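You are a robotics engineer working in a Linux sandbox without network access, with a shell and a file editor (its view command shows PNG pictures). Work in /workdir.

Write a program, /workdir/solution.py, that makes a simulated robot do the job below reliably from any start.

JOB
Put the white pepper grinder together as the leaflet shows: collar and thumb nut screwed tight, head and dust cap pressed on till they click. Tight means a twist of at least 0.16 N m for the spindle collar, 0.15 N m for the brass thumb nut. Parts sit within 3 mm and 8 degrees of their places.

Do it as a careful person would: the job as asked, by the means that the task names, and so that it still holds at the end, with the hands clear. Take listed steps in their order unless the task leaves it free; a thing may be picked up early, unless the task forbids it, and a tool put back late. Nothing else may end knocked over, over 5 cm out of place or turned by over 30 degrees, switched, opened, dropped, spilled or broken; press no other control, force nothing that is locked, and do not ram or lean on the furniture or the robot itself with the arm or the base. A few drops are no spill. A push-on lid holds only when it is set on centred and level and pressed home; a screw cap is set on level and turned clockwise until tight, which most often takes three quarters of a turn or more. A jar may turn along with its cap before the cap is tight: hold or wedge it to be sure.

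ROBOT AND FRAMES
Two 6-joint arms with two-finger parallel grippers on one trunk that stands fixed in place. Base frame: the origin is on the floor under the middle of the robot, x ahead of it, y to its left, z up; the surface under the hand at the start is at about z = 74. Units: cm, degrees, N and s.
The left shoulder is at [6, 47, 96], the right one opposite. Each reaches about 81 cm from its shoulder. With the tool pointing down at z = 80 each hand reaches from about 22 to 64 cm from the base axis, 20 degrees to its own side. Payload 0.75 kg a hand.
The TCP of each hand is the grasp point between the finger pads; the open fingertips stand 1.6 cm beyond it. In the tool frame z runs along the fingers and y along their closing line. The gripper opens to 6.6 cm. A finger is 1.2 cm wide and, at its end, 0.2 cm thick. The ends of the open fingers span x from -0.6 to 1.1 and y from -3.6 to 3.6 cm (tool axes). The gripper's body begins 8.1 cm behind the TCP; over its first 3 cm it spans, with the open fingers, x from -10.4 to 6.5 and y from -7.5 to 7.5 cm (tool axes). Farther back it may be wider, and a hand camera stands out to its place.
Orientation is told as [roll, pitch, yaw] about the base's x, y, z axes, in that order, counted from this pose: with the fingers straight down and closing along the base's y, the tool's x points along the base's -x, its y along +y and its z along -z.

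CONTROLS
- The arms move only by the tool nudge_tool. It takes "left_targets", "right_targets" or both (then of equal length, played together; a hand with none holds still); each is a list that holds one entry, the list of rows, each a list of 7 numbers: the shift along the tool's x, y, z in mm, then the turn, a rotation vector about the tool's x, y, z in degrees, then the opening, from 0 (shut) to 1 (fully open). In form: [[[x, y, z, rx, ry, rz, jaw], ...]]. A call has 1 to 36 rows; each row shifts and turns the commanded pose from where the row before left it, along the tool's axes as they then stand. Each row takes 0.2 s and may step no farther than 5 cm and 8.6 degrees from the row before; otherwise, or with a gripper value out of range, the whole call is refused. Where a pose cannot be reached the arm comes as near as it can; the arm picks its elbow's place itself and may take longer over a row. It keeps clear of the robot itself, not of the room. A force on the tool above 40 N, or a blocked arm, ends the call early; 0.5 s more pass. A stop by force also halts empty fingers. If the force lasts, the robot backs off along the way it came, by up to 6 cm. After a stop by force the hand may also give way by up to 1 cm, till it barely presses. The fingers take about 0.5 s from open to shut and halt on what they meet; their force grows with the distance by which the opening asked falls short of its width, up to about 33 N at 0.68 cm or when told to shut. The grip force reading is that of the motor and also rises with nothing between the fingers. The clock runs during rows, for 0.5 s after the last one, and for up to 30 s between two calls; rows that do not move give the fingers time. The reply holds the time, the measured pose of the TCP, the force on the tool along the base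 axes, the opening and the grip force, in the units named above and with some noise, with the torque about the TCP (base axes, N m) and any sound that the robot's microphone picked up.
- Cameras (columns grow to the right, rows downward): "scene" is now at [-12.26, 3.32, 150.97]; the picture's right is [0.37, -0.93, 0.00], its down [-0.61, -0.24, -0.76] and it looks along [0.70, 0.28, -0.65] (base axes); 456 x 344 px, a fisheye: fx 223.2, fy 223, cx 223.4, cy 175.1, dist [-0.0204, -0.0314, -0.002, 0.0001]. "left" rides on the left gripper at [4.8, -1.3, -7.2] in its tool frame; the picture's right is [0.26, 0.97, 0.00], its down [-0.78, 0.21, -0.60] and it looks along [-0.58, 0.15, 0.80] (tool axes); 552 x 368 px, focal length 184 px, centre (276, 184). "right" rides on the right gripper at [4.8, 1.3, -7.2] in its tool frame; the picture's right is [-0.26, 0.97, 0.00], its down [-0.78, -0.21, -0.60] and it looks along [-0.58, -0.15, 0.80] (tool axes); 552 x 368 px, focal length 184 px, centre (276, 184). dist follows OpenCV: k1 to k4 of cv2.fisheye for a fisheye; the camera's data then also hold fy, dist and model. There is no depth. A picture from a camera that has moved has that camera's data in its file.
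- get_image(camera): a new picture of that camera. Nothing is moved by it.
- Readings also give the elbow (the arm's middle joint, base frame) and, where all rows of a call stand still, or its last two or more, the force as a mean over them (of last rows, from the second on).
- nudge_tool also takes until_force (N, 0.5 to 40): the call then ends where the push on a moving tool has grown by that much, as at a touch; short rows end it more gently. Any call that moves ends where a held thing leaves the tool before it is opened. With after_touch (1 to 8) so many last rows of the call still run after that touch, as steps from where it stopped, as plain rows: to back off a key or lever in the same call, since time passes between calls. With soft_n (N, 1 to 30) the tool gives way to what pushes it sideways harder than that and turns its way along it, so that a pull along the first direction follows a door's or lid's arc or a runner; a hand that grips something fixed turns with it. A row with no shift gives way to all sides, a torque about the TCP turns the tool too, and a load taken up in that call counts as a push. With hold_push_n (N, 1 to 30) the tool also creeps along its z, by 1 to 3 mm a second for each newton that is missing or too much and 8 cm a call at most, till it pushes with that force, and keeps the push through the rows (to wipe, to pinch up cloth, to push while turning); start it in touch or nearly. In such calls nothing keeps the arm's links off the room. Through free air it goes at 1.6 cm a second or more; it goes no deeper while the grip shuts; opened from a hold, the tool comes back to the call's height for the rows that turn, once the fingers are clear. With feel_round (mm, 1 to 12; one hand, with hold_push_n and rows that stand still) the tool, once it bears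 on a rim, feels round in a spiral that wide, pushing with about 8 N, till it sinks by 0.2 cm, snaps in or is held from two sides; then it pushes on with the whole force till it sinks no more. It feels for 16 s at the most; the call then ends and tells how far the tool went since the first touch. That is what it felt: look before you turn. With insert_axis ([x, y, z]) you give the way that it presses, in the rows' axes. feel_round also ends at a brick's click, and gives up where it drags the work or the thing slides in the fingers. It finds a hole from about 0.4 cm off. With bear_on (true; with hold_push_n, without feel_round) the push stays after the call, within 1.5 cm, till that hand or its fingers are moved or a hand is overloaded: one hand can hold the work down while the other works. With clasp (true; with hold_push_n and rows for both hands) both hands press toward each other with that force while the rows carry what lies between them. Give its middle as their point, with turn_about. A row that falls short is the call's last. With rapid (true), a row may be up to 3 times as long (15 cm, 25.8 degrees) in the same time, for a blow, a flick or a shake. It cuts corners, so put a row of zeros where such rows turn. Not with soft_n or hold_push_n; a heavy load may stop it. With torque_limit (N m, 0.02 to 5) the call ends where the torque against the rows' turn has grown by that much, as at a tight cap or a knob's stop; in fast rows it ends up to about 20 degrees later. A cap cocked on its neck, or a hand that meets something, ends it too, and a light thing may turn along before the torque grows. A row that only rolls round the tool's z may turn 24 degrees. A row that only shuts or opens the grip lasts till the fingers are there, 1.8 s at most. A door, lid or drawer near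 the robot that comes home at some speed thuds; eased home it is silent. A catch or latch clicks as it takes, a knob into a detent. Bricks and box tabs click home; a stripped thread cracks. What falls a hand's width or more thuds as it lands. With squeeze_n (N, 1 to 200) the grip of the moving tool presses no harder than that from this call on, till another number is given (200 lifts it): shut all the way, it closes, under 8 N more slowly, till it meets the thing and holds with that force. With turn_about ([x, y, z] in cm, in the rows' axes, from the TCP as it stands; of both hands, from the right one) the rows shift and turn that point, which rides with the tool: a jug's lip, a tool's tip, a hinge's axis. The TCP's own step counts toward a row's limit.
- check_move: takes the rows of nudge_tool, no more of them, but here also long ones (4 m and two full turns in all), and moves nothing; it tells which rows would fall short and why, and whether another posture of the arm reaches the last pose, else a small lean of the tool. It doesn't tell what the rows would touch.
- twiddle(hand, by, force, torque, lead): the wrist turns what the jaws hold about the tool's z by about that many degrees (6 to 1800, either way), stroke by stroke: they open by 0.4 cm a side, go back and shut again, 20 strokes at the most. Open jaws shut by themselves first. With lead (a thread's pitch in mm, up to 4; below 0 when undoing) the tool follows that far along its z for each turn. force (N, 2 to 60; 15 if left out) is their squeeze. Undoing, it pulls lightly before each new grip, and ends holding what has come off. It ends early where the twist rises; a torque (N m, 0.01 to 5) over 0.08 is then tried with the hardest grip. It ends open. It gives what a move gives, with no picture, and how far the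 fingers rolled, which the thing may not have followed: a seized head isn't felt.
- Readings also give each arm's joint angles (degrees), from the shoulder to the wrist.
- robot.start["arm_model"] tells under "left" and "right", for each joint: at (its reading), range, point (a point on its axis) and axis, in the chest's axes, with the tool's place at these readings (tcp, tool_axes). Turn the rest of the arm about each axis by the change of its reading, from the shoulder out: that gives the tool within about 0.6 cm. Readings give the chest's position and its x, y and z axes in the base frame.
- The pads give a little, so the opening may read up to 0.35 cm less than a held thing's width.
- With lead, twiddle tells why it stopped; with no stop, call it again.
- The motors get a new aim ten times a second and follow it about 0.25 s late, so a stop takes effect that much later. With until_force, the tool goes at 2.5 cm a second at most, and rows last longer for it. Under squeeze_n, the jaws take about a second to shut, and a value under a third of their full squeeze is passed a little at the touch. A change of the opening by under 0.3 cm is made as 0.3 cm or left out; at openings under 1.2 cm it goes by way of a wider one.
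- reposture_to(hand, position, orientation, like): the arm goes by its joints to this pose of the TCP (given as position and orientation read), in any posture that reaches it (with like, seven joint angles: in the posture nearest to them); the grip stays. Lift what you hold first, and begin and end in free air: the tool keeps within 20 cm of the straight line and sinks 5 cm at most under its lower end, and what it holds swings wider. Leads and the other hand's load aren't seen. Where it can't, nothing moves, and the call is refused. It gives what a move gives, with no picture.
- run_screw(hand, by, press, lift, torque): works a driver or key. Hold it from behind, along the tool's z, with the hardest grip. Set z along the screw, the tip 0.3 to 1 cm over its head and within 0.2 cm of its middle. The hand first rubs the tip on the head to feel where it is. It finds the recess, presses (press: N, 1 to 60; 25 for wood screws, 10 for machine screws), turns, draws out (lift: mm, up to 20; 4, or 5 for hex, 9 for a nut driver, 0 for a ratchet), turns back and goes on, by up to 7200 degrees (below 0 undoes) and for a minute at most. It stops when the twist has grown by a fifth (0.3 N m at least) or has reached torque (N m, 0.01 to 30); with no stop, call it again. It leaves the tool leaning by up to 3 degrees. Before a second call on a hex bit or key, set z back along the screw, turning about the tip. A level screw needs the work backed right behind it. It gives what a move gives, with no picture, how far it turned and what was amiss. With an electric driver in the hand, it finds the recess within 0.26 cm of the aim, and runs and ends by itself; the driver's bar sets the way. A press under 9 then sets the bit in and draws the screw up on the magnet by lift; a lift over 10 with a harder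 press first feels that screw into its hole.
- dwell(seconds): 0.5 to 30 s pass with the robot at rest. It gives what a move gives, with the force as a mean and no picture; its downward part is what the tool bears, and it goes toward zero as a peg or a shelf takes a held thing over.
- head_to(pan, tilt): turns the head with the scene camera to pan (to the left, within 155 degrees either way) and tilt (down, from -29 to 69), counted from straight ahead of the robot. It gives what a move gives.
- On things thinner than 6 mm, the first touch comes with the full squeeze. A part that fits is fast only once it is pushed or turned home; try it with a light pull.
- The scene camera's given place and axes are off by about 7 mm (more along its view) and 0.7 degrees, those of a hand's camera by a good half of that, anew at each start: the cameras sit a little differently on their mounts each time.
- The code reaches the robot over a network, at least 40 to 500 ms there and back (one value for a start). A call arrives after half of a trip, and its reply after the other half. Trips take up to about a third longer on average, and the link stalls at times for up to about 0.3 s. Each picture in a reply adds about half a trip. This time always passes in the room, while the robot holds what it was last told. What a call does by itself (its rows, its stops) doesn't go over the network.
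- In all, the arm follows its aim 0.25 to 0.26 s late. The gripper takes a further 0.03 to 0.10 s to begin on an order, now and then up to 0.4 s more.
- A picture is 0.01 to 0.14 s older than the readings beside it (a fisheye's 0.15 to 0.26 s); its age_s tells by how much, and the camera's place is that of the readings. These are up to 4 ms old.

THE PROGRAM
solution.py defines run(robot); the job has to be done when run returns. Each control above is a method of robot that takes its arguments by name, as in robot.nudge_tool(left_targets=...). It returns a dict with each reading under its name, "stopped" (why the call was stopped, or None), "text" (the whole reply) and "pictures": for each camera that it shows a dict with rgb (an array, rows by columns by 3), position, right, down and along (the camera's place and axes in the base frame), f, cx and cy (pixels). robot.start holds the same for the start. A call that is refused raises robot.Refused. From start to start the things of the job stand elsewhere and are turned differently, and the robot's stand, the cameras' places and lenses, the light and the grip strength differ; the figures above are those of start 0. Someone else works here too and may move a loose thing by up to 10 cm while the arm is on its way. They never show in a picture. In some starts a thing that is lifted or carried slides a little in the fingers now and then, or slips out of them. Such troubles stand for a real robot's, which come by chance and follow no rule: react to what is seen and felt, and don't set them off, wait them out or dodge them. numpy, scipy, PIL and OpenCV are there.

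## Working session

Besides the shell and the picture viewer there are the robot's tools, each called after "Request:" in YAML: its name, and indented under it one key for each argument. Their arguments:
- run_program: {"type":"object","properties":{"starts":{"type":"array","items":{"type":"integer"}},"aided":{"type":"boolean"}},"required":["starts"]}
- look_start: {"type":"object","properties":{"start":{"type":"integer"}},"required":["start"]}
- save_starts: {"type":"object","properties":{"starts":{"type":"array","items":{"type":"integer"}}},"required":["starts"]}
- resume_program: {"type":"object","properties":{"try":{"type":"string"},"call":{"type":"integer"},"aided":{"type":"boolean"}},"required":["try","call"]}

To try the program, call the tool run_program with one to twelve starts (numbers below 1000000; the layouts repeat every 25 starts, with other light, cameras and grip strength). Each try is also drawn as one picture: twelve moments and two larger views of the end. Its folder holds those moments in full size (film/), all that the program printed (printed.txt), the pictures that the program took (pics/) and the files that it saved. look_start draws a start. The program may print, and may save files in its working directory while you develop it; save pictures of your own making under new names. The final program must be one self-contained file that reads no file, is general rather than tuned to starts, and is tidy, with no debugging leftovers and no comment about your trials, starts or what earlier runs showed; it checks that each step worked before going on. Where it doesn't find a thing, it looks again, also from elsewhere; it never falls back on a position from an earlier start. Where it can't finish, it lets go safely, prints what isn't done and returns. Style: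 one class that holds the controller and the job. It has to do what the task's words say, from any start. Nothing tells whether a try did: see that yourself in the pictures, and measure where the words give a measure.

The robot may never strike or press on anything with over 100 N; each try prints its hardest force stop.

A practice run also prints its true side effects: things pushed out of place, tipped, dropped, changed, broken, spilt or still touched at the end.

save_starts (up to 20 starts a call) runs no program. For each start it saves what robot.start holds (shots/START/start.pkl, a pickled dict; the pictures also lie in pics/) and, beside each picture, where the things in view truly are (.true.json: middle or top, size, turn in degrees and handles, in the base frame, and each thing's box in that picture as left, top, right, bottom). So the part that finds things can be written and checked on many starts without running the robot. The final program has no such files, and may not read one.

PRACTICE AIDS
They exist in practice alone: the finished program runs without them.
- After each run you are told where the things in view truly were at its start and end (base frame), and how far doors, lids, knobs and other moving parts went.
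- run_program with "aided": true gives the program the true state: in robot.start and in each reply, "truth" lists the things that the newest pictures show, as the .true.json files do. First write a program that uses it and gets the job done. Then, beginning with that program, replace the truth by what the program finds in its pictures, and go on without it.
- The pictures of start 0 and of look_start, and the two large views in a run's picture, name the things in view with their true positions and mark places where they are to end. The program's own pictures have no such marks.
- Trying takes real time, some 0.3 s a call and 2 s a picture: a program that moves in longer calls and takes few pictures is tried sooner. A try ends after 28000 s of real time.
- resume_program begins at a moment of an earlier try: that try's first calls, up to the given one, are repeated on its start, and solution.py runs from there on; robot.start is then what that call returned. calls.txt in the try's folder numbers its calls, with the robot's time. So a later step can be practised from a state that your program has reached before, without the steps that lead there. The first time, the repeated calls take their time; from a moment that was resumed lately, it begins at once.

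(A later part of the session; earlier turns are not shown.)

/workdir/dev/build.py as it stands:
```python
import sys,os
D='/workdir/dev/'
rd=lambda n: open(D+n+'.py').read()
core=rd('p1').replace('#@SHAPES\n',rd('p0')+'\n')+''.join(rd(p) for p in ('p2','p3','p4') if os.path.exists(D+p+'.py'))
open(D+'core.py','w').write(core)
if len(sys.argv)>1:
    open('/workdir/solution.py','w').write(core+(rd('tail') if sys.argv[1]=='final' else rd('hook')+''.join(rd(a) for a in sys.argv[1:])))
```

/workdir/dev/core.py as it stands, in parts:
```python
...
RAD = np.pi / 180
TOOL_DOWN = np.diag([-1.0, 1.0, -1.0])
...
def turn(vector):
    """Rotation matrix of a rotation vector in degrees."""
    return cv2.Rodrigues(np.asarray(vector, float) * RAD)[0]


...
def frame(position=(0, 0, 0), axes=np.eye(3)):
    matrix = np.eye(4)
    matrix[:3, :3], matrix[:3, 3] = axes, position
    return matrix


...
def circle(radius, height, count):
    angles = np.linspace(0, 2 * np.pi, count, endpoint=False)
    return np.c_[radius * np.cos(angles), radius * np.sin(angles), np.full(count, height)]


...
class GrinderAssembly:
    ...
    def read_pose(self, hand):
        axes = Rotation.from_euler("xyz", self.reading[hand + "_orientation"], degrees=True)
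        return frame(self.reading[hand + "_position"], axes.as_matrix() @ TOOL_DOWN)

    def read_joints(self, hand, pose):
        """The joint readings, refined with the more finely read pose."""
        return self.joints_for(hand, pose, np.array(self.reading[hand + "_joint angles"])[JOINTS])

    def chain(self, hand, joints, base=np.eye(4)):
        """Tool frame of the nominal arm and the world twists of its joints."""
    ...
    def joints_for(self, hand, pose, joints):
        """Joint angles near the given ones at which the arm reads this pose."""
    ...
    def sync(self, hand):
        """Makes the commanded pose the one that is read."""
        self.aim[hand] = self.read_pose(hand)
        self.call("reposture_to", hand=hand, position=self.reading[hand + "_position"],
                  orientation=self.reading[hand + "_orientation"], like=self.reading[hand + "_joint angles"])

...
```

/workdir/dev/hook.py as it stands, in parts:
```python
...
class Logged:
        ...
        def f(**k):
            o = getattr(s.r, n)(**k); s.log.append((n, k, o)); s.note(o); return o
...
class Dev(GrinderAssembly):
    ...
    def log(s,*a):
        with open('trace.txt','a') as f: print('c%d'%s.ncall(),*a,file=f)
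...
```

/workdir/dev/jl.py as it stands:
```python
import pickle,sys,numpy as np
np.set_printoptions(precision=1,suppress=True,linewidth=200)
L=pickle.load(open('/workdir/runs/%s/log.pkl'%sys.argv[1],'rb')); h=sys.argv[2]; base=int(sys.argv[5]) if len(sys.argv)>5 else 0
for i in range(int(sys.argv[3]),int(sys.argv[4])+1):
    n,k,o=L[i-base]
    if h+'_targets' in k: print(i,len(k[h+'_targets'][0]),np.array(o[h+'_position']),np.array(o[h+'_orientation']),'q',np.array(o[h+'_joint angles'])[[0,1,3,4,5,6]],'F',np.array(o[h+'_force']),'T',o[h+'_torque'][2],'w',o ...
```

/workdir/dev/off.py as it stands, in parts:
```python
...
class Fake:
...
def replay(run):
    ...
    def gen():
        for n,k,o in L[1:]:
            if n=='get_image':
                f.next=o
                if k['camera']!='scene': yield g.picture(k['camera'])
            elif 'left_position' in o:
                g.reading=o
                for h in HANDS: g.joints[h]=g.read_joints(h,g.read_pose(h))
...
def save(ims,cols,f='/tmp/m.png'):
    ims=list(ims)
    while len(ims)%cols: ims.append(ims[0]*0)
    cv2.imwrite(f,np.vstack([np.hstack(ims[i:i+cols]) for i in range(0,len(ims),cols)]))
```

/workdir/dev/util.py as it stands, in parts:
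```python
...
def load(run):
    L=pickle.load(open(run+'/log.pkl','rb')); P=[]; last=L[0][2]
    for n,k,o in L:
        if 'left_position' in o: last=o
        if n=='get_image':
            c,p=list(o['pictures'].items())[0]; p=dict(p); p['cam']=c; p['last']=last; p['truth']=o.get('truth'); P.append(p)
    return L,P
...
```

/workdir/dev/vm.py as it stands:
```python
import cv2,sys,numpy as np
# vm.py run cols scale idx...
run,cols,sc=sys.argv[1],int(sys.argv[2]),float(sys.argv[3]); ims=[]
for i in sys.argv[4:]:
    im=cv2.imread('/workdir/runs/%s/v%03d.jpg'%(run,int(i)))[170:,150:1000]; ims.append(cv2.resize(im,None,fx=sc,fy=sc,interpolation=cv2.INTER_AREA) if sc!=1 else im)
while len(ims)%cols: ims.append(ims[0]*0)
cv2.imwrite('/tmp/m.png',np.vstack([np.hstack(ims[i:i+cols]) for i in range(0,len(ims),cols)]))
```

```bash
cd /workdir; python dev/jl.py 028_start102 right 320 336;  python dev/jl.py 028_start111 right 618 630; python dev/vm.py 028_start111 3 0.55 204 205 207 210 211 212
```

```text
320 3 [33.8 -0.4 92.1] [  2.2 -21.6  56.5] q [58.7 26.  82.8  1.9 49.6  0.8] F [-5.3 -9.   0.5] T 0.07 w 4.88 
323 8 [33.8 -0.2 91.1] [  2.4 -21.8  55.9] q [58.8 26.9 83.4  1.8 47.9  1.4] F [1.7 0.4 4.6] T 0.04 w 4.88 
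324 18 [33.9 -0.1 87.9] [  2.2 -22.1  55.8] q [58.9 29.5 85.8  1.6 42.6  1.6] F [-0.5  0.4  8. ] T 0.07 w 4.88 
325 6 [34.  -0.  87.7] [  2.4 -22.3  55.4] q [58.8 29.7 85.9  1.6 42.   1.9] F [-2.  -3.1  6.6] T -0.02 w 4.88 
328 4 [33.9 -0.1 87.5] [  2.4 -21.9  55.5] q [58.8 29.8 86.   1.7 42.3  1.8] F [0.3 1.5 9.2] T 0.01 w 4.88 
329 4 [33.8 -0.2 87.5] [  2.3 -21.6  55.5] q [58.8 29.8 86.   1.6 42.6  1.8] F [ 4.9  6.5 16.5] T -0.03 w 4.88 
330 4 [33.7 -0.4 87.3] [  2.4 -21.   55.4] q [58.8 29.8 86.2  1.8 43.   1.8] F [ 4.1  5.5 20. ] T 0.04 w 4.88 
331 4 [33.5 -0.7 86.9] [  2.1 -20.1  55.3] q [58.9 29.8 86.6  1.3 43.4  2.4] F [ 1.2 -0.2 23. ] T 0.1 w 4.86 
332 4 [33.4 -1.  86.3] [  2.2 -19.1  54.9] q [58.9 30.3 86.9  1.3 43.6  2.8] F [ 1.9  1.8 31.4] T 0.08 w 4.81 
333 4 [33.5 -0.9 86.4] [  2.3 -19.7  54.7] q [58.9 30.2 87.   1.3 43.   2.9] F [2. 5. 4.] T 0.06 w 4.81 stopped in row 4 (right hand): the force on the tool passed its limit at 40 N (the readings are from after the stop); the commanded pose is now the measured one
334 6 [33.1 -1.4 85.5] [  2.4 -17.6  54.5] q [58.9 30.9 87.1  1.5 44.4  3. ] F [ 3.5  5.8 -3.3] T -0.03 w 4.84 stopped in row 5 (right hand): the force on the tool passed its limit at 46 N (the readings are from after the stop); the commanded pose is now the measured one
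335 20 [33.8 -0.  91.2] [  2.1 -20.1  54.7] q [59.1 28.  80.9  0.8 50.9  3.7] F [ 1.7  1.5 -9.7] T 0.0 w 4.84 
336 5 [33.6 -0.2 92.5] [  2.2 -20.3  56.9] q [58.9 26.6 80.8  1.9 52.3  0.7] F [ 4.8 10.  -7.9] T -0.03 w 4.84 
620 7 [33.5 -0.7 90.4] [ -3.  -21.4  60.8] q [60.3 26.6 85.2 -3.9 46.9  2.1] F [0.9 1.6 4.8] T -0.02 w 4.84 
621 17 [33.6 -0.5 87.4] [ -2.9 -22.1  60.8] q [60.3 28.9 87.7 -4.1 41.4  2.5] F [0.  0.2 9.4] T -0.04 w 4.84 
622 4 [33.6 -0.6 87.4] [ -3.1 -21.8  60.9] q [60.3 29.  87.7 -4.3 41.7  2.7] F [-0.5 -2.3  8.7] T 0.0 w 4.84 
623 4 [33.5 -0.7 87.4] [ -3.1 -21.5  60.9] q [60.4 29.  87.7 -4.4 41.9  2.7] F [ 3.5  5.5 14.7] T -0.03 w 4.84 
624 4 [33.5 -0.8 87.3] [ -3.1 -21.   60.8] q [60.3 29.  87.7 -4.3 42.4  2.7] F [ 5.   7.4 21.3] T -0.07 w 4.84 
625 4 [33.4 -1.  87.2] [ -3.1 -20.5  60.9] q [60.3 28.9 87.7 -4.2 42.9  2.6] F [ 4.7  5.5 27.2] T -0.08 w 4.84 
626 4 [33.4 -1.1 87.2] [ -3.1 -20.3  60.9] q [60.3 28.9 87.8 -4.2 43.2  2.5] F [ 9.1 14.7 35.9] T -0.13 w 4.84 
627 4 [33.4 -1.1 87.3] [ -3.2 -20.3  61. ] q [60.4 28.9 87.8 -4.4 43.1  2.6] F [0.2 1.5 3.1] T -0.03 w 4.84 stopped in row 1 (right hand): the force on the tool passed its limit at 40 N (the readings are from after the stop); the commanded pose is now the measured one
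628 6 [32.8 -2.2 85.8] [ -3.2 -16.   60.4] q [60.4 30.  87.7 -4.5 46.4  3. ] F [-0.7  0.5 -1. ] T -0.05 w 4.82 stopped in row 6 (right hand): the force on the tool passed its limit at 42 N (the readings are from after the stop); the commanded pose is now the measured one
629 18 [33.6 -0.4 91.4] [ -3.1 -20.8  59.9] q [60.6 26.7 82.8 -4.3 49.9  3.3] F [-0.2 -2.  -7.1] T 0.06 w 4.82 
630 4 [33.5 -0.7 92.6] [ -3.3 -20.9  61.6] q [60.3 25.3 82.8 -3.7 51.   1.1] F [ 4.2  8.4 -3.9] T 0.04 w 4.82 
```

View /tmp/m.png

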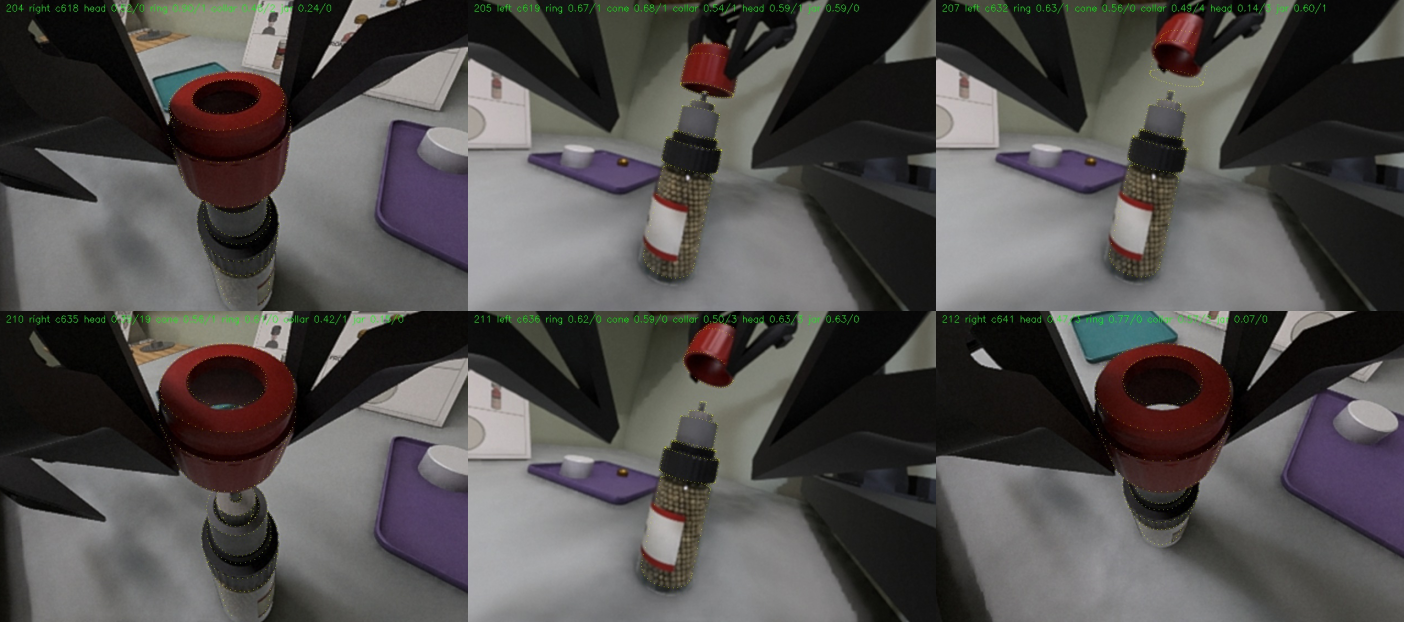

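```bash
cd /workdir; for s in 100 101 103 104 105 107 108 110; do echo "-- $s"; grep -E 'aligned (head|cap)|lower (head|cap) to 1[0-3]|snap (head|cap)|place (head|cap)' runs/028_start$s/trace.txt | cut -c1-110; done; python dev/jl.py 028_start105 right 290 312 | tail -9
```

```text
-- 100
c299 aligned head [ 0.01  0.05 15.54] (array([-0.1,  0. , 15.4]), 1, 'jar', array([33.2,  0.5, 74. ]), 0)
c301 lower head to 10.65 [ 0.15 -0.01 10.95] [0.8, 1.6, 9.5]
c304 snap head True 3 [-0.06 -0.39 10.44] [1.8, 2.7, 21.8]
c309 place head 10.28 [-0.01 -0.02 10.33] (array([ 0. ,  0. , 10.3]), 0, 'jar', array([33.4,  0.3, 74. ]), 0)
c575 aligned cap [ 0.03 -0.02 16.05] (array([ 0.1, -0.1, 16. ]), 2, 'jar', array([33.1,  1.1, 74. ]), 0)
c577 lower cap to 12.95 [ 0.06  0.04 13.13] [0.2, 1.0, 6.4]
c579 snap cap True 2 [-0.01 -0.15 13.  ] [-0.1, 1.9, 15.7]
c584 place cap 12.88 [ 0.03  0.04 12.89] (array([ 0.,  0., 13.]), 0, 'jar', array([33.5,  1. , 74. ]), 0)
-- 101
c285 aligned head [-0.04 -0.04 15.3 ] (array([ 0. , -0.1, 15.2]), 1, 'jar', array([33.6,  0. , 74. ]), 0)
c287 lower head to 10.64 [-0.06  0.17 11.07] [0.3, -0.9, 7.1]
c290 snap head True 3 [-0.31 -0.33 10.5 ] [4.3, 7.9, 22.2]
c295 place head 10.28 [ 0.01 -0.   10.38] (array([ 0. ,  0. , 10.4]), 0, 'jar', array([33.6,  0. , 74. ]), 0)
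-- 103
c392 aligned head [ 0.04  0.06 15.55] (array([ 0. ,  0. , 15.4]), 1, 'jar', array([34. , -0.6, 74. ]), 0)
c394 lower head to 10.64 [ 0.05  0.08 11.02] [-0.9, -0.6, 8.3]
c397 snap head True 3 [-0.27 -0.5  10.43] [4.6, 9.8, 22.0]
c402 place head 10.28 [ 0.   -0.03 10.33] (array([ 0. ,  0. , 10.3]), 0, 'jar', array([33.9, -0.7, 74. ]), 0)
-- 104
c324 aligned head [-0.03 -0.03 15.36] (array([ 0. , -0.1, 15.2]), 1, 'jar', array([33.3,  0.5, 74. ]), 0)
c326 lower head to 10.64 [ 0.12  0.1  11.08] [-0.9, -0.3, 6.9]
c329 snap head True 3 [-0.14 -0.45 10.48] [2.2, 2.9, 20.0]
c334 place head 10.28 [ 0.02  0.03 10.36] (array([ 0. , -0.1, 10.3]), 0, 'jar', array([33.4,  0.4, 74. ]), 0)
c721 aligned cap [ 0.02 -0.18 16.  ] (array([-0.1, -0.3, 15.9]), 2, 'jar', array([33. ,  1.2, 74. ]), 0)
c723 lower cap to 12.97 [ 0.11  0.15 13.05] [1.4, 3.4, 9.4]
c724 snap cap True 1 [-0.08 -0.03 12.94] [-2.4, -5.0, 8.7]
c729 place cap 12.88 [ 0.01  0.04 12.88] (array([ 0.,  0., 13.]), 0, 'jar', array([32.9,  1.3, 74. ]), 0)
-- 105
c307 aligned head [ 0.01 -0.04 15.33] (array([ 0. ,  0. , 15.2]), 1, 'jar', array([32.8, -0.8, 74. ]), 0)
c309 lower head to 10.64 [ 0.31  0.2  11.04] [2.1, 3.3, 7.5]
c313 snap head True 4 [-0.09 -0.42 10.43] [7.8, 14.3, 28.6]
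c318 place head 10.28 [ 0.03  0.03 10.38] (array([ 0. ,  0. , 10.3]), 0, 'jar', array([33. , -0.7, 74. ]), 0)
-- 107
c355 aligned head [-0.    0.13 15.7 ] (array([ 0. ,  0.1, 15.6]), 1, 'jar', array([34. , -0.3, 74. ]), 0)
c357 lower head to 10.65 [-0.11  0.17 10.9 ] [3.1, 5.8, 10.0]
c360 snap head True 3 [-0.38 -0.27 10.35] [-1.3, -2.3, 18.4]
c365 place head 10.28 [ 0.   -0.01 10.35] (array([ 0. ,  0. , 10.4]), 0, 'jar', array([34. , -0.2, 74. ]), 0)
-- 108
c348 aligned head [ 0.02 -0.08 15.34] (array([ 0. , -0.2, 15.2]), 1, 'jar', array([33.1,  0.9, 74. ]), 0)
c350 lower head to 10.64 [ 0.14  0.2  10.97] [-0.8, 0.4, 7.5]
c353 snap head True 3 [-0.13 -0.42 10.36] [1.4, 3.1, 20.4]
c358 place head 10.28 [ 0.02  0.05 10.31] (array([ 0. ,  0. , 10.3]), 0, 'jar', array([33.2,  0.9, 74. ]), 0)
-- 110
c288 aligned head [-0.01 -0.02 15.34] (array([-0.1, -0.1, 15.2]), 1, 'jar', array([33.3, -0.5, 74. ]), 0)
c290 lower head to 10.64 [ 0.06  0.08 10.99] [0.7, 0.3, 7.8]
c294 snap head True 4 [-0.16 -0.49 10.47] [6.2, 8.7, 27.3]
c299 place head 10.28 [ 0.03 -0.   10.31] (array([ 0. ,  0. , 10.3]), 0, 'jar', array([33.3, -0.8, 74. ]), 0)
302 3 [33.  -1.  91.9] [ -0.4 -20.   56.5] q [60.2 25.3 84.  -2.1 50.8  4.7] F [-1.4 -2.  -6.2] T 0.02 w 4.83 
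303 3 [33.  -1.  91.6] [ -0.2 -20.1  56.5] q [60.2 25.4 84.4 -1.8 50.2  4.6] F [1.8 3.1 4.4] T 0.02 w 4.83 
304 3 [32.9 -1.2 91.4] [ -0.1 -19.7  56.3] q [60.1 25.4 84.8 -1.8 50.1  4.8] F [-1.3 -1.1  2.3] T 0.05 w 4.83 
305 3 [32.9 -1.1 91.5] [ -0.1 -19.8  56.4] q [60.2 25.5 84.5 -1.8 50.3  4.6] F [ -7.1 -12.7  -1.6] T 0.01 w 4.83 
308 7 [32.9 -0.9 90.4] [  0.  -20.5  56.5] q [60.2 26.1 85.7 -1.8 47.8  4.6] F [1.2 3.2 4.5] T 0.0 w 4.83 
309 17 [33.1 -0.8 87.2] [ -0.4 -20.5  56.8] q [60.1 29.  87.6 -2.2 43.   4.6] F [2.1 3.3 7.5] T -0.01 w 4.83 
310 4 [33.  -1.1 87.1] [ -0.3 -19.7  56.8] q [60.1 29.  87.6 -2.1 43.7  4.6] F [-1.1 -4.3  7.2] T -0.03 w 4.83 
311 4 [33.  -1.2 87. ] [ -0.4 -19.4  56.9] q [60.1 29.1 87.6 -2.1 44.   4.5] F [ 2.4  3.4 13.6] T 0.01 w 4.83 
312 4 [32.9 -1.2 86.9] [ -0.3 -19.   56.9] q [60.1 29.1 87.7 -1.9 44.3  4.4] F [ 3.2  7.2 20.8] T 0.01 w 4.83 
```

```bash
cd /workdir; cat > dev/t9.py <<'E'
from off import *
import matplotlib; matplotlib.use('Agg'); import matplotlib.pyplot as plt
fig,ax=plt.subplots(2,3,figsize=(15,8)); ax=ax.ravel()
for run,h in (('028_start105','right'),('028_start111','right'),('028_start101','right')):
    L=pickle.load(open('runs/%s/log.pkl'%run,'rb')); f=Fake(); f.start=L[0][2]; g=GrinderAssembly(f)
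    aim=g.read_pose(h); D=[]
    for n,k,o in L[1:]:
        if 'left_position' not in o: continue
        g.reading=o; q=g.read_joints(h,g.read_pose(h))
        if n=='reposture_to' and k['hand']==h: aim=g.read_pose(h) if 0 else frame(k['position'],Rotation.from_euler('xyz',k['orientation'],degrees=True).as_matrix()@TOOL_DOWN)
        if h+'_targets' in k:
            for r in k[h+'_targets'][0]: aim=aim@frame(np.array(r[:3])/10,turn(r[3:6]))
            if o['stopped']: aim=g.read_pose(h); continue
            if 'out of reach' in o['text']: break
            qa=g.joints_for(h,aim,q); T,J=g.chain(h,q); J[:3]+=np.cross(J[3:].T,T[:3,3]).T
            tau=-(J[:3].T@o[h+'_force']/100+J[3:].T@o[h+'_torque'])/RAD
            if abs(q[4])>20 and abs(T[0,3]-33)<3: D.append(np.r_[qa-q,tau])
    D=np.array(D)
    for i in range(6): ax[i].plot(D[:,i],D[:,6+i],'.'); ax[i].grid(True); ax[i].set_title('J%d'%(i+1))
    print(run,[np.polyfit(D[:,i],D[:,6+i],1).round(2) for i in range(6)])
plt.tight_layout(); plt.savefig('/tmp/m.png',dpi=75)
E
python dev/t9.py
```

```text
Traceback (most recent call last):
  File "/workdir/dev/t9.py", line 2, in <module>
    import matplotlib; matplotlib.use('Agg'); import matplotlib.pyplot as plt
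    ^^^^^^^^^^^^^^^^^
ModuleNotFoundError: No module named 'matplotlib'
```

View /tmp/m.png

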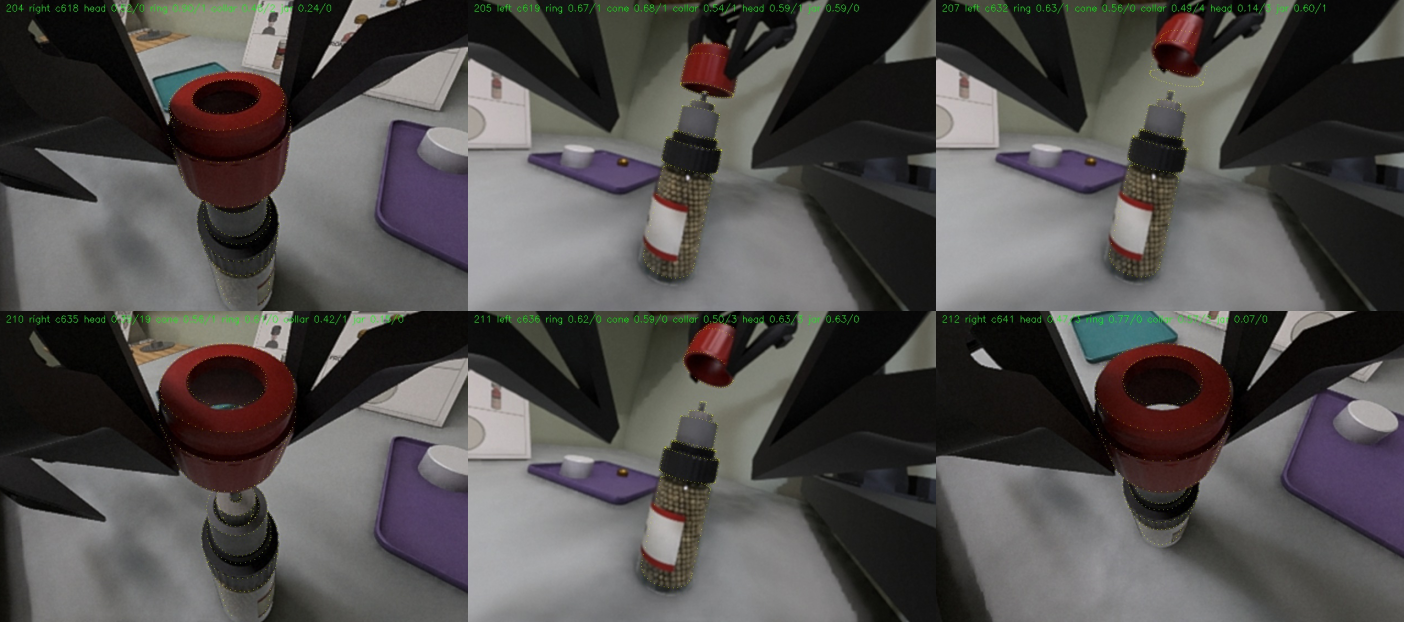

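```bash
cd /workdir; cat >> dev/off.py <<'E'
def scatter(sets,title='',w=400,h=300):
    im=np.full((h,w,3),255,'u1'); A=np.vstack(sets); lo,hi=A.min(0),A.max(0)+1e-6
    for s,c in zip(sets,[(255,0,0),(0,160,0),(0,0,255),(0,0,0),(200,0,200)]*5):
        for p in (s-lo)/(hi-lo): cv2.circle(im,(int(10+p[0]*(w-20)),int(h-10-p[1]*(h-40))),2,c,-1)
    cv2.putText(im,'%s x %.2f..%.2f y %.2f..%.2f'%(title,lo[0],hi[0],lo[1],hi[1]),(5,15),0,.45,(0,0,0),1); cv2.rectangle(im,(0,0),(w-1,h-1),(0,0,0)); return im
E
python - <<'E'
s=open('/workdir/dev/t9.py').read().split('\n')
s=[l for l in s if 'matplotlib' not in l and 'plt.' not in l and 'ax[i]' not in l]
s.insert(1,'A=[]'); s.insert(-1,'    A.append(D)'); s.append("save([scatter([D[:,[i,6+i]] for D in A],'J%d'%(i+1)) for i in range(6)],3)")
open('/workdir/dev/t9.py','w').write('\n'.join(s))
E
python dev/t9.py
```

```text
028_start105 [array([0.26, 0.01]), array([ 1.88, -2.07]), array([3.03, 1.92]), array([0.2 , 0.05]), array([ 0.26, -0.29]), array([-0.01,  0.01])]
028_start111 [array([ 1.24, -0.11]), array([2.67, 0.33]), array([4.31, 2.01]), array([0.04, 0.02]), array([0.51, 0.47]), array([-0.03, -0.01])]
028_start101 [array([0.16, 0.04]), array([ 2.03, -1.96]), array([1.09, 0.37]), array([0.27, 0.12]), array([ 0.47, -0.36]), array([-0.01, -0.  ])]
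```

View /tmp/m.png

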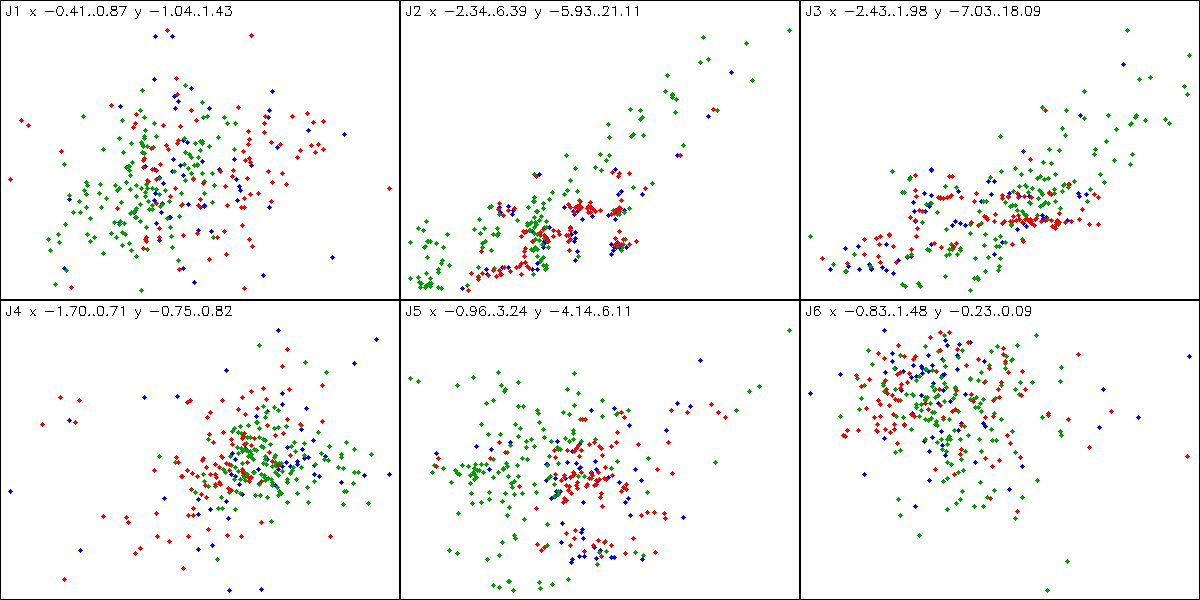

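```bash
cd /workdir; t(){ sed -n "/FIT $2/,\$p" runs/028_start$1/trace.txt | grep -v "\['stops so far[^']*'\]" | sed -n "$3p" | cut -c1-170; echo; }; t 106 collar 1,12; t 108 jar 1,26; t 109 jar 1,48
```

```text
c40 === FIT collar
c40 grip ('left', 'collar') [-23.05  20.  ]
c42 look left v11 collar 0.46/1 ring 0.60/0 cone 0.75/0 spring 0.43/4
c44 look left v12 collar 0.42/1 ring 0.69/0 cone 0.73/0 spring 0.44/1
c46 look left v13 collar 0.43/2 ring 0.56/1 spring 0.43/0
c48 look left v14 !collar 0.34/1 ring 0.55/0 spring 0.51/0
c48 take left collar False 6.59 0.0 [51.17 27.76 74.4 ] (array([51.5, 27.6, 74.4]), 0)
c52 spot collar 0.43 [51.14 27.7  74.4 ] (array([51.5, 27.6, 74.4]), 0)
c52 look left v15 ring 0.54/0 cone 0.78/0 spring 0.50/0 collar 0.50/0
c52 grip ('left', 'collar') [-23.14  20.  ]
c54 look left v16 collar 0.47/1 ring 0.66/0 cone 0.76/0 spring 0.42/0
c56 look left v17 collar 0.45/1 ring 0.67/0 cone 0.72/0 spring 0.48/1

c15 === FIT jar
c16 grip ('right', 'jar') [40.58 45.  ]
c18 look right v3 cap 0.91/2 jar 0.37/0
c20 look right v4 cap 0.84/0 jar 0.36/1
c22 look right v5 jar 0.31/2
c24 look right v6 collar 0.50/1 jar 0.37/5
c25 take right jar True 4.92 33.0 [57.04 -3.01 74.01] (array([57.3, -2.7, 74. ]), 0)
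c31 look right v7 jar 0.39/1
c34 lower jar to -0.40 [-0. -0.  0.] [-5.2, -6.9, 5.5]
c37 look right v8 jar 0.29/3
c39 look right v9 jar 0.43/10
c40 === DONE jar (array([0., 0., 0.]), 0, 'jar', array([33.2,  0.9, 74. ]), 0)
c40 === FIT collar
c40 grip ('left', 'collar') [-24.68  20.  ]
c42 look left v10 collar 0.57/0 ring 0.78/0 cone 0.80/0 spring 0.39/0
c44 look left v11 collar 0.56/0 ring 0.77/1 spring 0.36/1
c46 look left v12 collar 0.56/1 ring 0.71/1 spring 0.45/1
c48 look left v13 collar 0.46/2 ring 0.70/1 spring 0.39/0
c49 take left collar True 4.85 32.7 [50.44 26.59 74.42] (array([50.7, 27. , 74.4]), 0)
c53 look right v14 collar 0.41/1 !jar 0.04/0
c54 look right v15 collar 0.45/0 !jar 0.06/1
c55 look right v16 collar 0.39/0 !jar 0.15/7
c58 === FIT collar
c62 spot jar 0.04 [ 75.39 -18.34  74.  ] (array([34. , -5.7, 74. ]), 0)
c62 look right v17 nut 0.72/0 head 0.69/0 cap 0.81/0
c64 spot jar 0.00 [71.59 11.01 74.  ] (array([34. , -5.7, 74. ]), 0)

c18 === FIT jar
c18 grip ('right', 'jar') [42.3 45. ]
c20 look right v4 cap 0.81/2 jar 0.32/0
c22 look right v5 cap 0.66/0 jar 0.28/1
c24 look right v6 cap 0.51/0 jar 0.24/0
c26 look right v7 cap 0.49/0 jar 0.29/1
c27 take right jar True 4.81 32.8 [56.81 -1.01 74.01] (array([57.2, -0.7, 74. ]), 0)
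c32 look right v8 jar 0.35/4
c35 lower jar to -0.40 [0. 0. 0.] [-6.0, -9.0, 8.8]
c38 look right v9 jar 0.34/9
c40 look right v10 head 0.46/3 jar 0.26/6
c41 === DONE jar (array([0., 0., 0.]), 0, 'jar', array([33.6,  0.8, 74. ]), 0)
c41 === FIT collar
c41 grip ('left', 'collar') [-18.34  20.  ]
c43 look left v11 collar 0.55/2 ring 0.81/0 cone 0.83/0 spring 0.31/0
c45 look left v12 collar 0.56/1 ring 0.83/0 cone 0.76/0 spring 0.40/1
c47 look left v13 collar 0.53/1 ring 0.78/0 cone 0.78/0 spring 0.46/1
c52 look left v14 collar 0.46/3 ring 0.77/1 cone 0.78/0
c53 take left collar True 4.86 32.9 [50.38 32.24 74.42] (array([51. , 32.5, 74.4]), 0)
c57 look right v15 collar 0.42/5 !jar 0.00/0
c58 look right v16 collar 0.43/1 !jar 0.02/1
c59 look right v17 collar 0.46/0 !jar 0.19/14
c62 === FIT collar
c66 spot jar 0.08 [ 76.03 -17.99  74.  ] (array([25.7, -1. , 74. ]), 0)
c66 look right v18 nut 0.72/1 head 0.61/0 cap 0.68/0
c68 spot jar 0.00 [ 53.04 -18.2   74.  ] (array([25.7, -1. , 74. ]), 0)
c68 look right v19 head 0.57/2 nut 0.66/0 cap 0.74/1
c70 spot jar 0.00 [ 54.28 -26.27  74.  ] (array([25.7, -1. , 74. ]), 0)
c70 look right v20 nut 0.62/1 head 0.65/0
c72 spot jar 0.34 [25.04 -1.02 74.  ] (array([25.7, -1. , 74. ]), 0)
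c72 look right v21 head 0.53/0 jar 0.50/1
c73 grip ('right', 'jar') [67.53 45.  ]
c75 look right v22 jar 0.36/2
c77 look right v23 jar 0.28/2
c79 look right v24 !jar 0.15/1
c79 take right jar False 6.59 0.2 [24.95 -1.06 74.  ] (array([25.7, -1. , 74. ]), 0)
c82 spot jar 0.29 [25.21 -1.13 74.  ] (array([25.7, -1. , 74. ]), 0)
c82 look right v25 jar 0.43/1
c82 grip ('right', 'jar') [67.3 45. ]
c84 look right v26 jar 0.36/6
c86 look right v27 head 0.50/0 jar 0.25/1
c88 look right v28 !jar 0.18/1
c88 take right jar False 6.59 0.0 [24.97 -1.21 74.  ] (array([25.7, -1. , 74. ]), 0)
c91 spot jar 0.26 [25.18 -1.11 74.  ] (array([25.7, -1. , 74. ]), 0)
c91 look right v29 jar 0.39/1
c91 grip ('right', 'jar') [67.35 45.  ]
c93 look right v30 jar 0.35/5
c95 look right v31 head 0.48/0 jar 0.30/1
```

```bash
cd /workdir; t(){ sed -n "/FIT $2/,\$p" runs/028_start$1/trace.txt | grep -v "\['stops so far[^']*'\]" | sed -n "$3p" | cut -c1-170; echo; }; t 103 spring 8,42 | grep -v 'look right'; t 104 spring 8,34| grep -v 'look right'; t 110 nut 1,50 | grep -v look
```

```text
c235 look left v64 collar 0.49/1 ring 0.81/0 spring 0.57/1
c237 look left v65 collar 0.50/0 head 0.71/0 spring 0.45/0
c243 look left v67 collar 0.50/1 spring 0.50/0
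c246 look left v69 collar 0.50/0 spring 0.55/0
c247 aligned spring [ 0.02  0.01 15.46] (array([-0.1,  0.1, 15.4]), 5, 'jar', array([33.9, -0.6, 74. ]), 0)
c248 lower spring to 14.19 [ 0.01 -0.08 14.29] [2.4, -2.7, 4.4]
c249 lower spring to 11.17 [ 0.12 -0.02 11.48] [1.0, -1.6, 8.1]
c253 look left v71 collar 0.54/0 head 0.51/0 spring 0.53/7
c254 place spring 11.33 [-0.02  0.07 10.94] (array([ 0.1,  0. , 11.4]), 0, 'jar', array([33.9, -0.6, 74. ]), 0)
c261 === FIT spring
c261 === DONE spring (array([ 0.1,  0. , 11.4]), 0, 'jar', array([33.9, -0.6, 74. ]), 0)
c261 === FIT cone
c261 grip ('left', 'cone') [-10.94  20.  ]
c263 look left v73 cone 0.83/0 ring 0.65/2
c265 look left v74 cone 0.70/0 ring 0.61/0
c270 look left v75 cone 0.60/0 ring 0.64/0
c272 look left v76 cone 0.61/1 ring 0.58/0
c273 take left cone True 2.04 32.4 [61.5  36.34 74.39] (array([61.9, 36.1, 74.4]), 0)
c279 look left v78 cone 0.61/0 collar 0.50/1
c281 look left v79 cone 0.52/0 collar 0.48/0 head 0.62/0 spring 0.51/0
c287 look left v81 cone 0.55/0 collar 0.56/0 spring 0.46/0 !jar 0.04/0
c288 aligned cone [ 0.02 -0.08 15.59] (array([ 0. , -0.1, 15.5]), 2, 'jar', array([33.9, -0.6, 74. ]), 0)
c289 lower cone to 14.19 [ 0.02 -0.07 14.25] [1.2, -3.1, 4.7]
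c290 lower cone to 12.22 [ 0.16 -0.14 12.55] [0.4, -2.4, 7.8]
c294 look left v83 cone 0.47/1 collar 0.52/0 head 0.51/1
c295 place cone 12.38 [ 0.01 -0.01 12.52] (array([ 0. ,  0. , 12.4]), 0, 'jar', array([33.9, -0.6, 74. ]), 0)

c181 look left v42 collar 0.54/1 ring 0.90/0 cone 0.83/0 spring 0.58/1 jar 0.36/0
c183 look left v43 collar 0.56/1 spring 0.44/0
c189 look left v45 collar 0.59/1 spring 0.55/0 !jar 0.09/0
c193 look left v47 collar 0.57/0 spring 0.52/0 !jar 0.07/0
c199 look left v49 collar 0.58/0 spring 0.54/0 !jar 0.11/0
c200 aligned spring [-0.01  0.08 15.41] (array([-0.2,  0.2, 15.4]), 4, 'jar', array([33.3,  0.5, 74. ]), 0)
c201 lower spring to 14.19 [ 0.15 -0.21 14.41] [2.3, -2.7, 5.2]
c202 lower spring to 11.17 [ 0.18 -0.22 11.4 ] [1.5, -1.6, 8.6]
c206 look left v51 collar 0.56/0 spring 0.54/4
c207 place spring 11.33 [-0.01  0.06 11.03] (array([ 0. ,  0. , 11.4]), 0, 'jar', array([33.3,  0.5, 74. ]), 0)
c214 === FIT spring
c214 === DONE spring (array([ 0. ,  0. , 11.4]), 0, 'jar', array([33.3,  0.5, 74. ]), 0)
c214 === FIT cone
c214 grip ('left', 'cone') [-23.49  20.  ]
c216 look left v53 cone 0.81/1 ring 0.75/0
c218 look left v54 cone 0.68/0 ring 0.73/0
c220 look left v55 cone 0.65/0 ring 0.65/0
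c225 look left v56 cone 0.65/0 ring 0.76/0
c226 take left cone True 1.92 32.9 [59.17 23.76 74.4 ] (array([59.2, 23.7, 74.5]), 0)
c232 look left v58 cone 0.61/0 collar 0.52/1 ring 0.87/0 jar 0.27/0

c300 === FIT nut
c300 grip ('right', 'nut') [30.89 20.  ]
c312 take right nut True 2.35 27.2 [ 54.02 -18.26  74.41] (array([ 53.7, -18.9,  74.4]), 0)
c314 EVENT nudge_tool ['right_targets'] ['stopped in row 10 (right hand): the held thing left the tool; the commanded pose is now the measured one'] [-0.4, 1.7, 0.9] [4.3
c321 === FIT nut
c324 spot nut 0.45 [ 47.17 -14.12  74.4 ] (array([ 46.9, -14.7,  74.4]), 0)
c324 grip ('right', 'nut') [38.63 20.  ]
c335 take right nut False 4.37 0.0 [ 47.14 -14.17  74.41] (array([ 47.2, -14.5,  74.4]), 0)
c340 spot nut 0.45 [ 47.24 -13.98  74.4 ] (array([ 47. , -14.6,  74.4]), 0)
c340 grip ('right', 'nut') [38.7 20. ]
c352 take right nut True 2.31 26.4 [ 47.17 -13.96  74.41] (array([ 47.1, -14.3,  74.4]), 0)
c353 EVENT nudge_tool ['right_targets'] ['stopped in row 4 (right hand): the held thing left the tool; the commanded pose is now the measured one'] [2.0, -1.2, 1.3] [0.8,
c356 EVENT nudge_tool ['left_targets'] ['left hand out of reach, approached as far as the arm can: row 1 (row 1: joint 5 at its end (1 is at the shoulder); short by 0.5 c
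c360 === FIT nut
c361 EVENT nudge_tool ['left_targets'] ['left hand out of reach, approached as far as the arm can: row 1 (row 1: joint 5 at its end (1 is at the shoulder); short by 2.0 c
c363 spot nut 0.43 [ 47.56 -13.72  74.4 ] (array([ 47.3, -14.3,  74.4]), 0)
c363 grip ('right', 'nut') [38.71 20.  ]
c376 take right nut False 4.39 0.1 [ 47.55 -13.69  74.41] (array([ 50.2, -11.8,  74.4]), 0)
c378 EVENT nudge_tool ['left_targets'] ['left hand out of reach, approached as far as the arm can: row 1 (row 1: joint 5 at its end (1 is at the shoulder); short by 2.0 c
c381 spot nut 0.39 [ 50.35 -11.25  74.4 ] (array([ 50.1, -11.9,  74.4]), 0)
c381 grip ('right', 'nut') [38.89 20.  ]
c392 take right nut False 4.41 0.5 [ 50.32 -11.27  74.4 ] (array([ 50.6, -11.5,  74.4]), 0)
c394 EVENT nudge_tool ['left_targets'] ['left hand out of reach, approached as far as the arm can: row 1 (row 1: joint 5 at its end (1 is at the shoulder); short by 2.0 c
c397 spot nut 0.42 [ 50.49 -11.21  74.4 ] (array([ 50.3, -11.8,  74.4]), 0)
c397 grip ('right', 'nut') [38.83 20.  ]
```

```bash
cd /workdir; sed -n "/FIT nut/,\$p" runs/028_start110/trace.txt | grep look | head -16 | cut -c1-100; python dev/jl.py 028_start110 right 308 336 | cut -c1-150
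```

```text
c302 look right v89 nut 0.68/0 cap 0.79/1
c304 look right v90 nut 0.69/0 cap 0.70/1
c306 look right v91 nut 0.68/1 cap 0.71/2
c311 look right v92 nut 0.58/1 cap 0.56/2
c324 look right v93 head 0.61/1 collar 0.63/1 !jar 0.18/1 nut 0.77/0
c326 look right v94 nut 0.61/0 cap 0.84/0
c328 look right v95 nut 0.64/1 cap 0.85/0
c330 look right v96 nut 0.62/1 cap 0.75/1
c335 look right v97 !nut 0.43/31 cap 0.66/2
c340 look right v98 head 0.67/2 collar 0.64/0 !jar 0.19/1 nut 0.74/0
c342 look right v99 nut 0.63/0 cap 0.83/1
c344 look right v100 nut 0.65/1 cap 0.83/1
c346 look right v101 nut 0.61/0 cap 0.75/1
c351 look right v102 nut 0.44/13 cap 0.66/1
c363 look right v103 head 0.68/1 collar 0.66/0 jar 0.25/1 nut 0.72/0
c365 look right v104 nut 0.61/0 !cap 0.67/27
308 3 [ 53.6 -19.1  76. ] [ -1.5 -17.3  31.8] q [30.8 44.6 82.7 -2.2 35.5  0.8] F [ 7.7  4.6 -5. ] T 0.05 w 4.41 
309 3 [ 53.3 -19.3  76. ] [ -1.5 -17.   31.6] q [30.8 44.1 83.3 -2.2 35.5  1. ] F [ 4.   2.6 -7.2] T 0.04 w 4.41 
310 3 [ 53.8 -19.1  76.5] [ -1.9 -17.8  32.1] q [30.8 44.1 82.5 -2.5 35.6  0.8] F [-13.5  -7.8   2.8] T -0.01 w 4.41 
312 3 [ 53.8 -19.   76.5] [ -1.6 -17.8  32.1] q [30.8 44.2 82.4 -2.  35.7  0.4] F [-11.2  -6.2   3.5] T 0.03 w 2.35 
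313 5 [ 53.8 -19.   78. ] [ -1.2 -17.8  31.8] q [30.7 42.4 82.3 -1.5 37.5  0.1] F [-1.5 -1.  -7.7] T 0.05 w 2.35 
314 15 [ 45.  -14.2  78.4] [ -2.  -18.1  42.4] q [40.7 35.2 96.1 -2.9 30.7  0.9] F [4.3 3.7 0.9] T -0.04 w 0.0 stopped in row 10 (right hand): the hel
315 4 [ 45.3 -14.2  78.7] [ -3.2 -17.9  43.1] q [40.7 35.2 95.2 -4.6 31.7  1.6] F [-8.5 -8.7  2.2] T -0.01 w 0.0 
316 3 [ 45.3 -14.2  78.7] [ -3.1 -18.   43.1] q [40.7 35.2 95.2 -4.6 31.5  1.6] F [3.3 3.  1.5] T 0.01 w 6.57 
317 8 [ 45.7 -14.4  85.3] [ -4.5 -16.8  43.3] q [40.8 28.6 91.6 -5.5 43.   1.7] F [-1.4 -2.1 -6.9] T 0.06 w 6.57 
318 10 [ 40.2 -20.2  93. ] [ -4.3 -12.8  30.5] q [ 41.1  11.4 101.8  -8.   55.2  14.9] F [11.3  8.  -2.1] T 0.0 w 6.57 
323 5 [ 39.8 -19.1  92.8] [ -3.  -15.3  41.4] q [ 40.8  10.3 104.2  -3.7  50.3   1.7] F [10.4 10.3  0.2] T 0.0 w 6.57 
325 10 [ 47.  -15.2  86. ] [ -2.3 -16.9  39.8] q [38.6 28.9 89.7 -2.8 44.6  0.8] F [-9.9 -8.9  2. ] T -0.04 w 4.39 
327 5 [ 46.9 -15.2  82. ] [ -1.8 -16.8  39.7] q [38.4 32.6 91.6 -2.3 39.   0.5] F [2.5 2.5 4.8] T 0.0 w 4.39 
329 6 [ 46.8 -15.2  78.9] [ -1.4 -17.   39.1] q [38.3 36.  92.7 -2.1 34.3  1. ] F [2.8 3.1 3.6] T -0.01 w 4.39 
331 9 [ 46.9 -15.1  76.9] [ -1.5 -17.6  39.3] q [38.4 38.5 93.  -2.4 31.   1.2] F [-6.7 -5.5 14.2] T 0.04 w 4.37 
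332 4 [ 47.  -15.   76.9] [ -1.5 -18.2  39.7] q [38.4 38.6 93.  -2.2 30.3  0.7] F [-0.8  0.3 14.5] T 0.07 w 4.37 
333 4 [ 47.  -15.   76.9] [ -1.4 -18.2  39. ] q [38.4 38.6 93.  -2.4 30.2  1.5] F [-4.1 -4.1 16.4] T 0.02 w 4.37 
334 4 [ 47.1 -15.   76.9] [ -1.5 -18.3  39.3] q [38.4 38.6 93.  -2.4 30.1  1.2] F [ 0.1  0.1 20.7] T -0.06 w 4.37 
336 8 [ 46.9 -15.1  80.7] [ -1.6 -17.   39.9] q [38.5 34.2 92.  -2.  36.8  0.2] F [-0.2  0.5 -8.4] T 0.06 w 4.39 
```

```bash
cd /workdir; python dev/vm.py 028_start110 3 0.55 89 92 93 95 97 102
```

```text
(no output)
```

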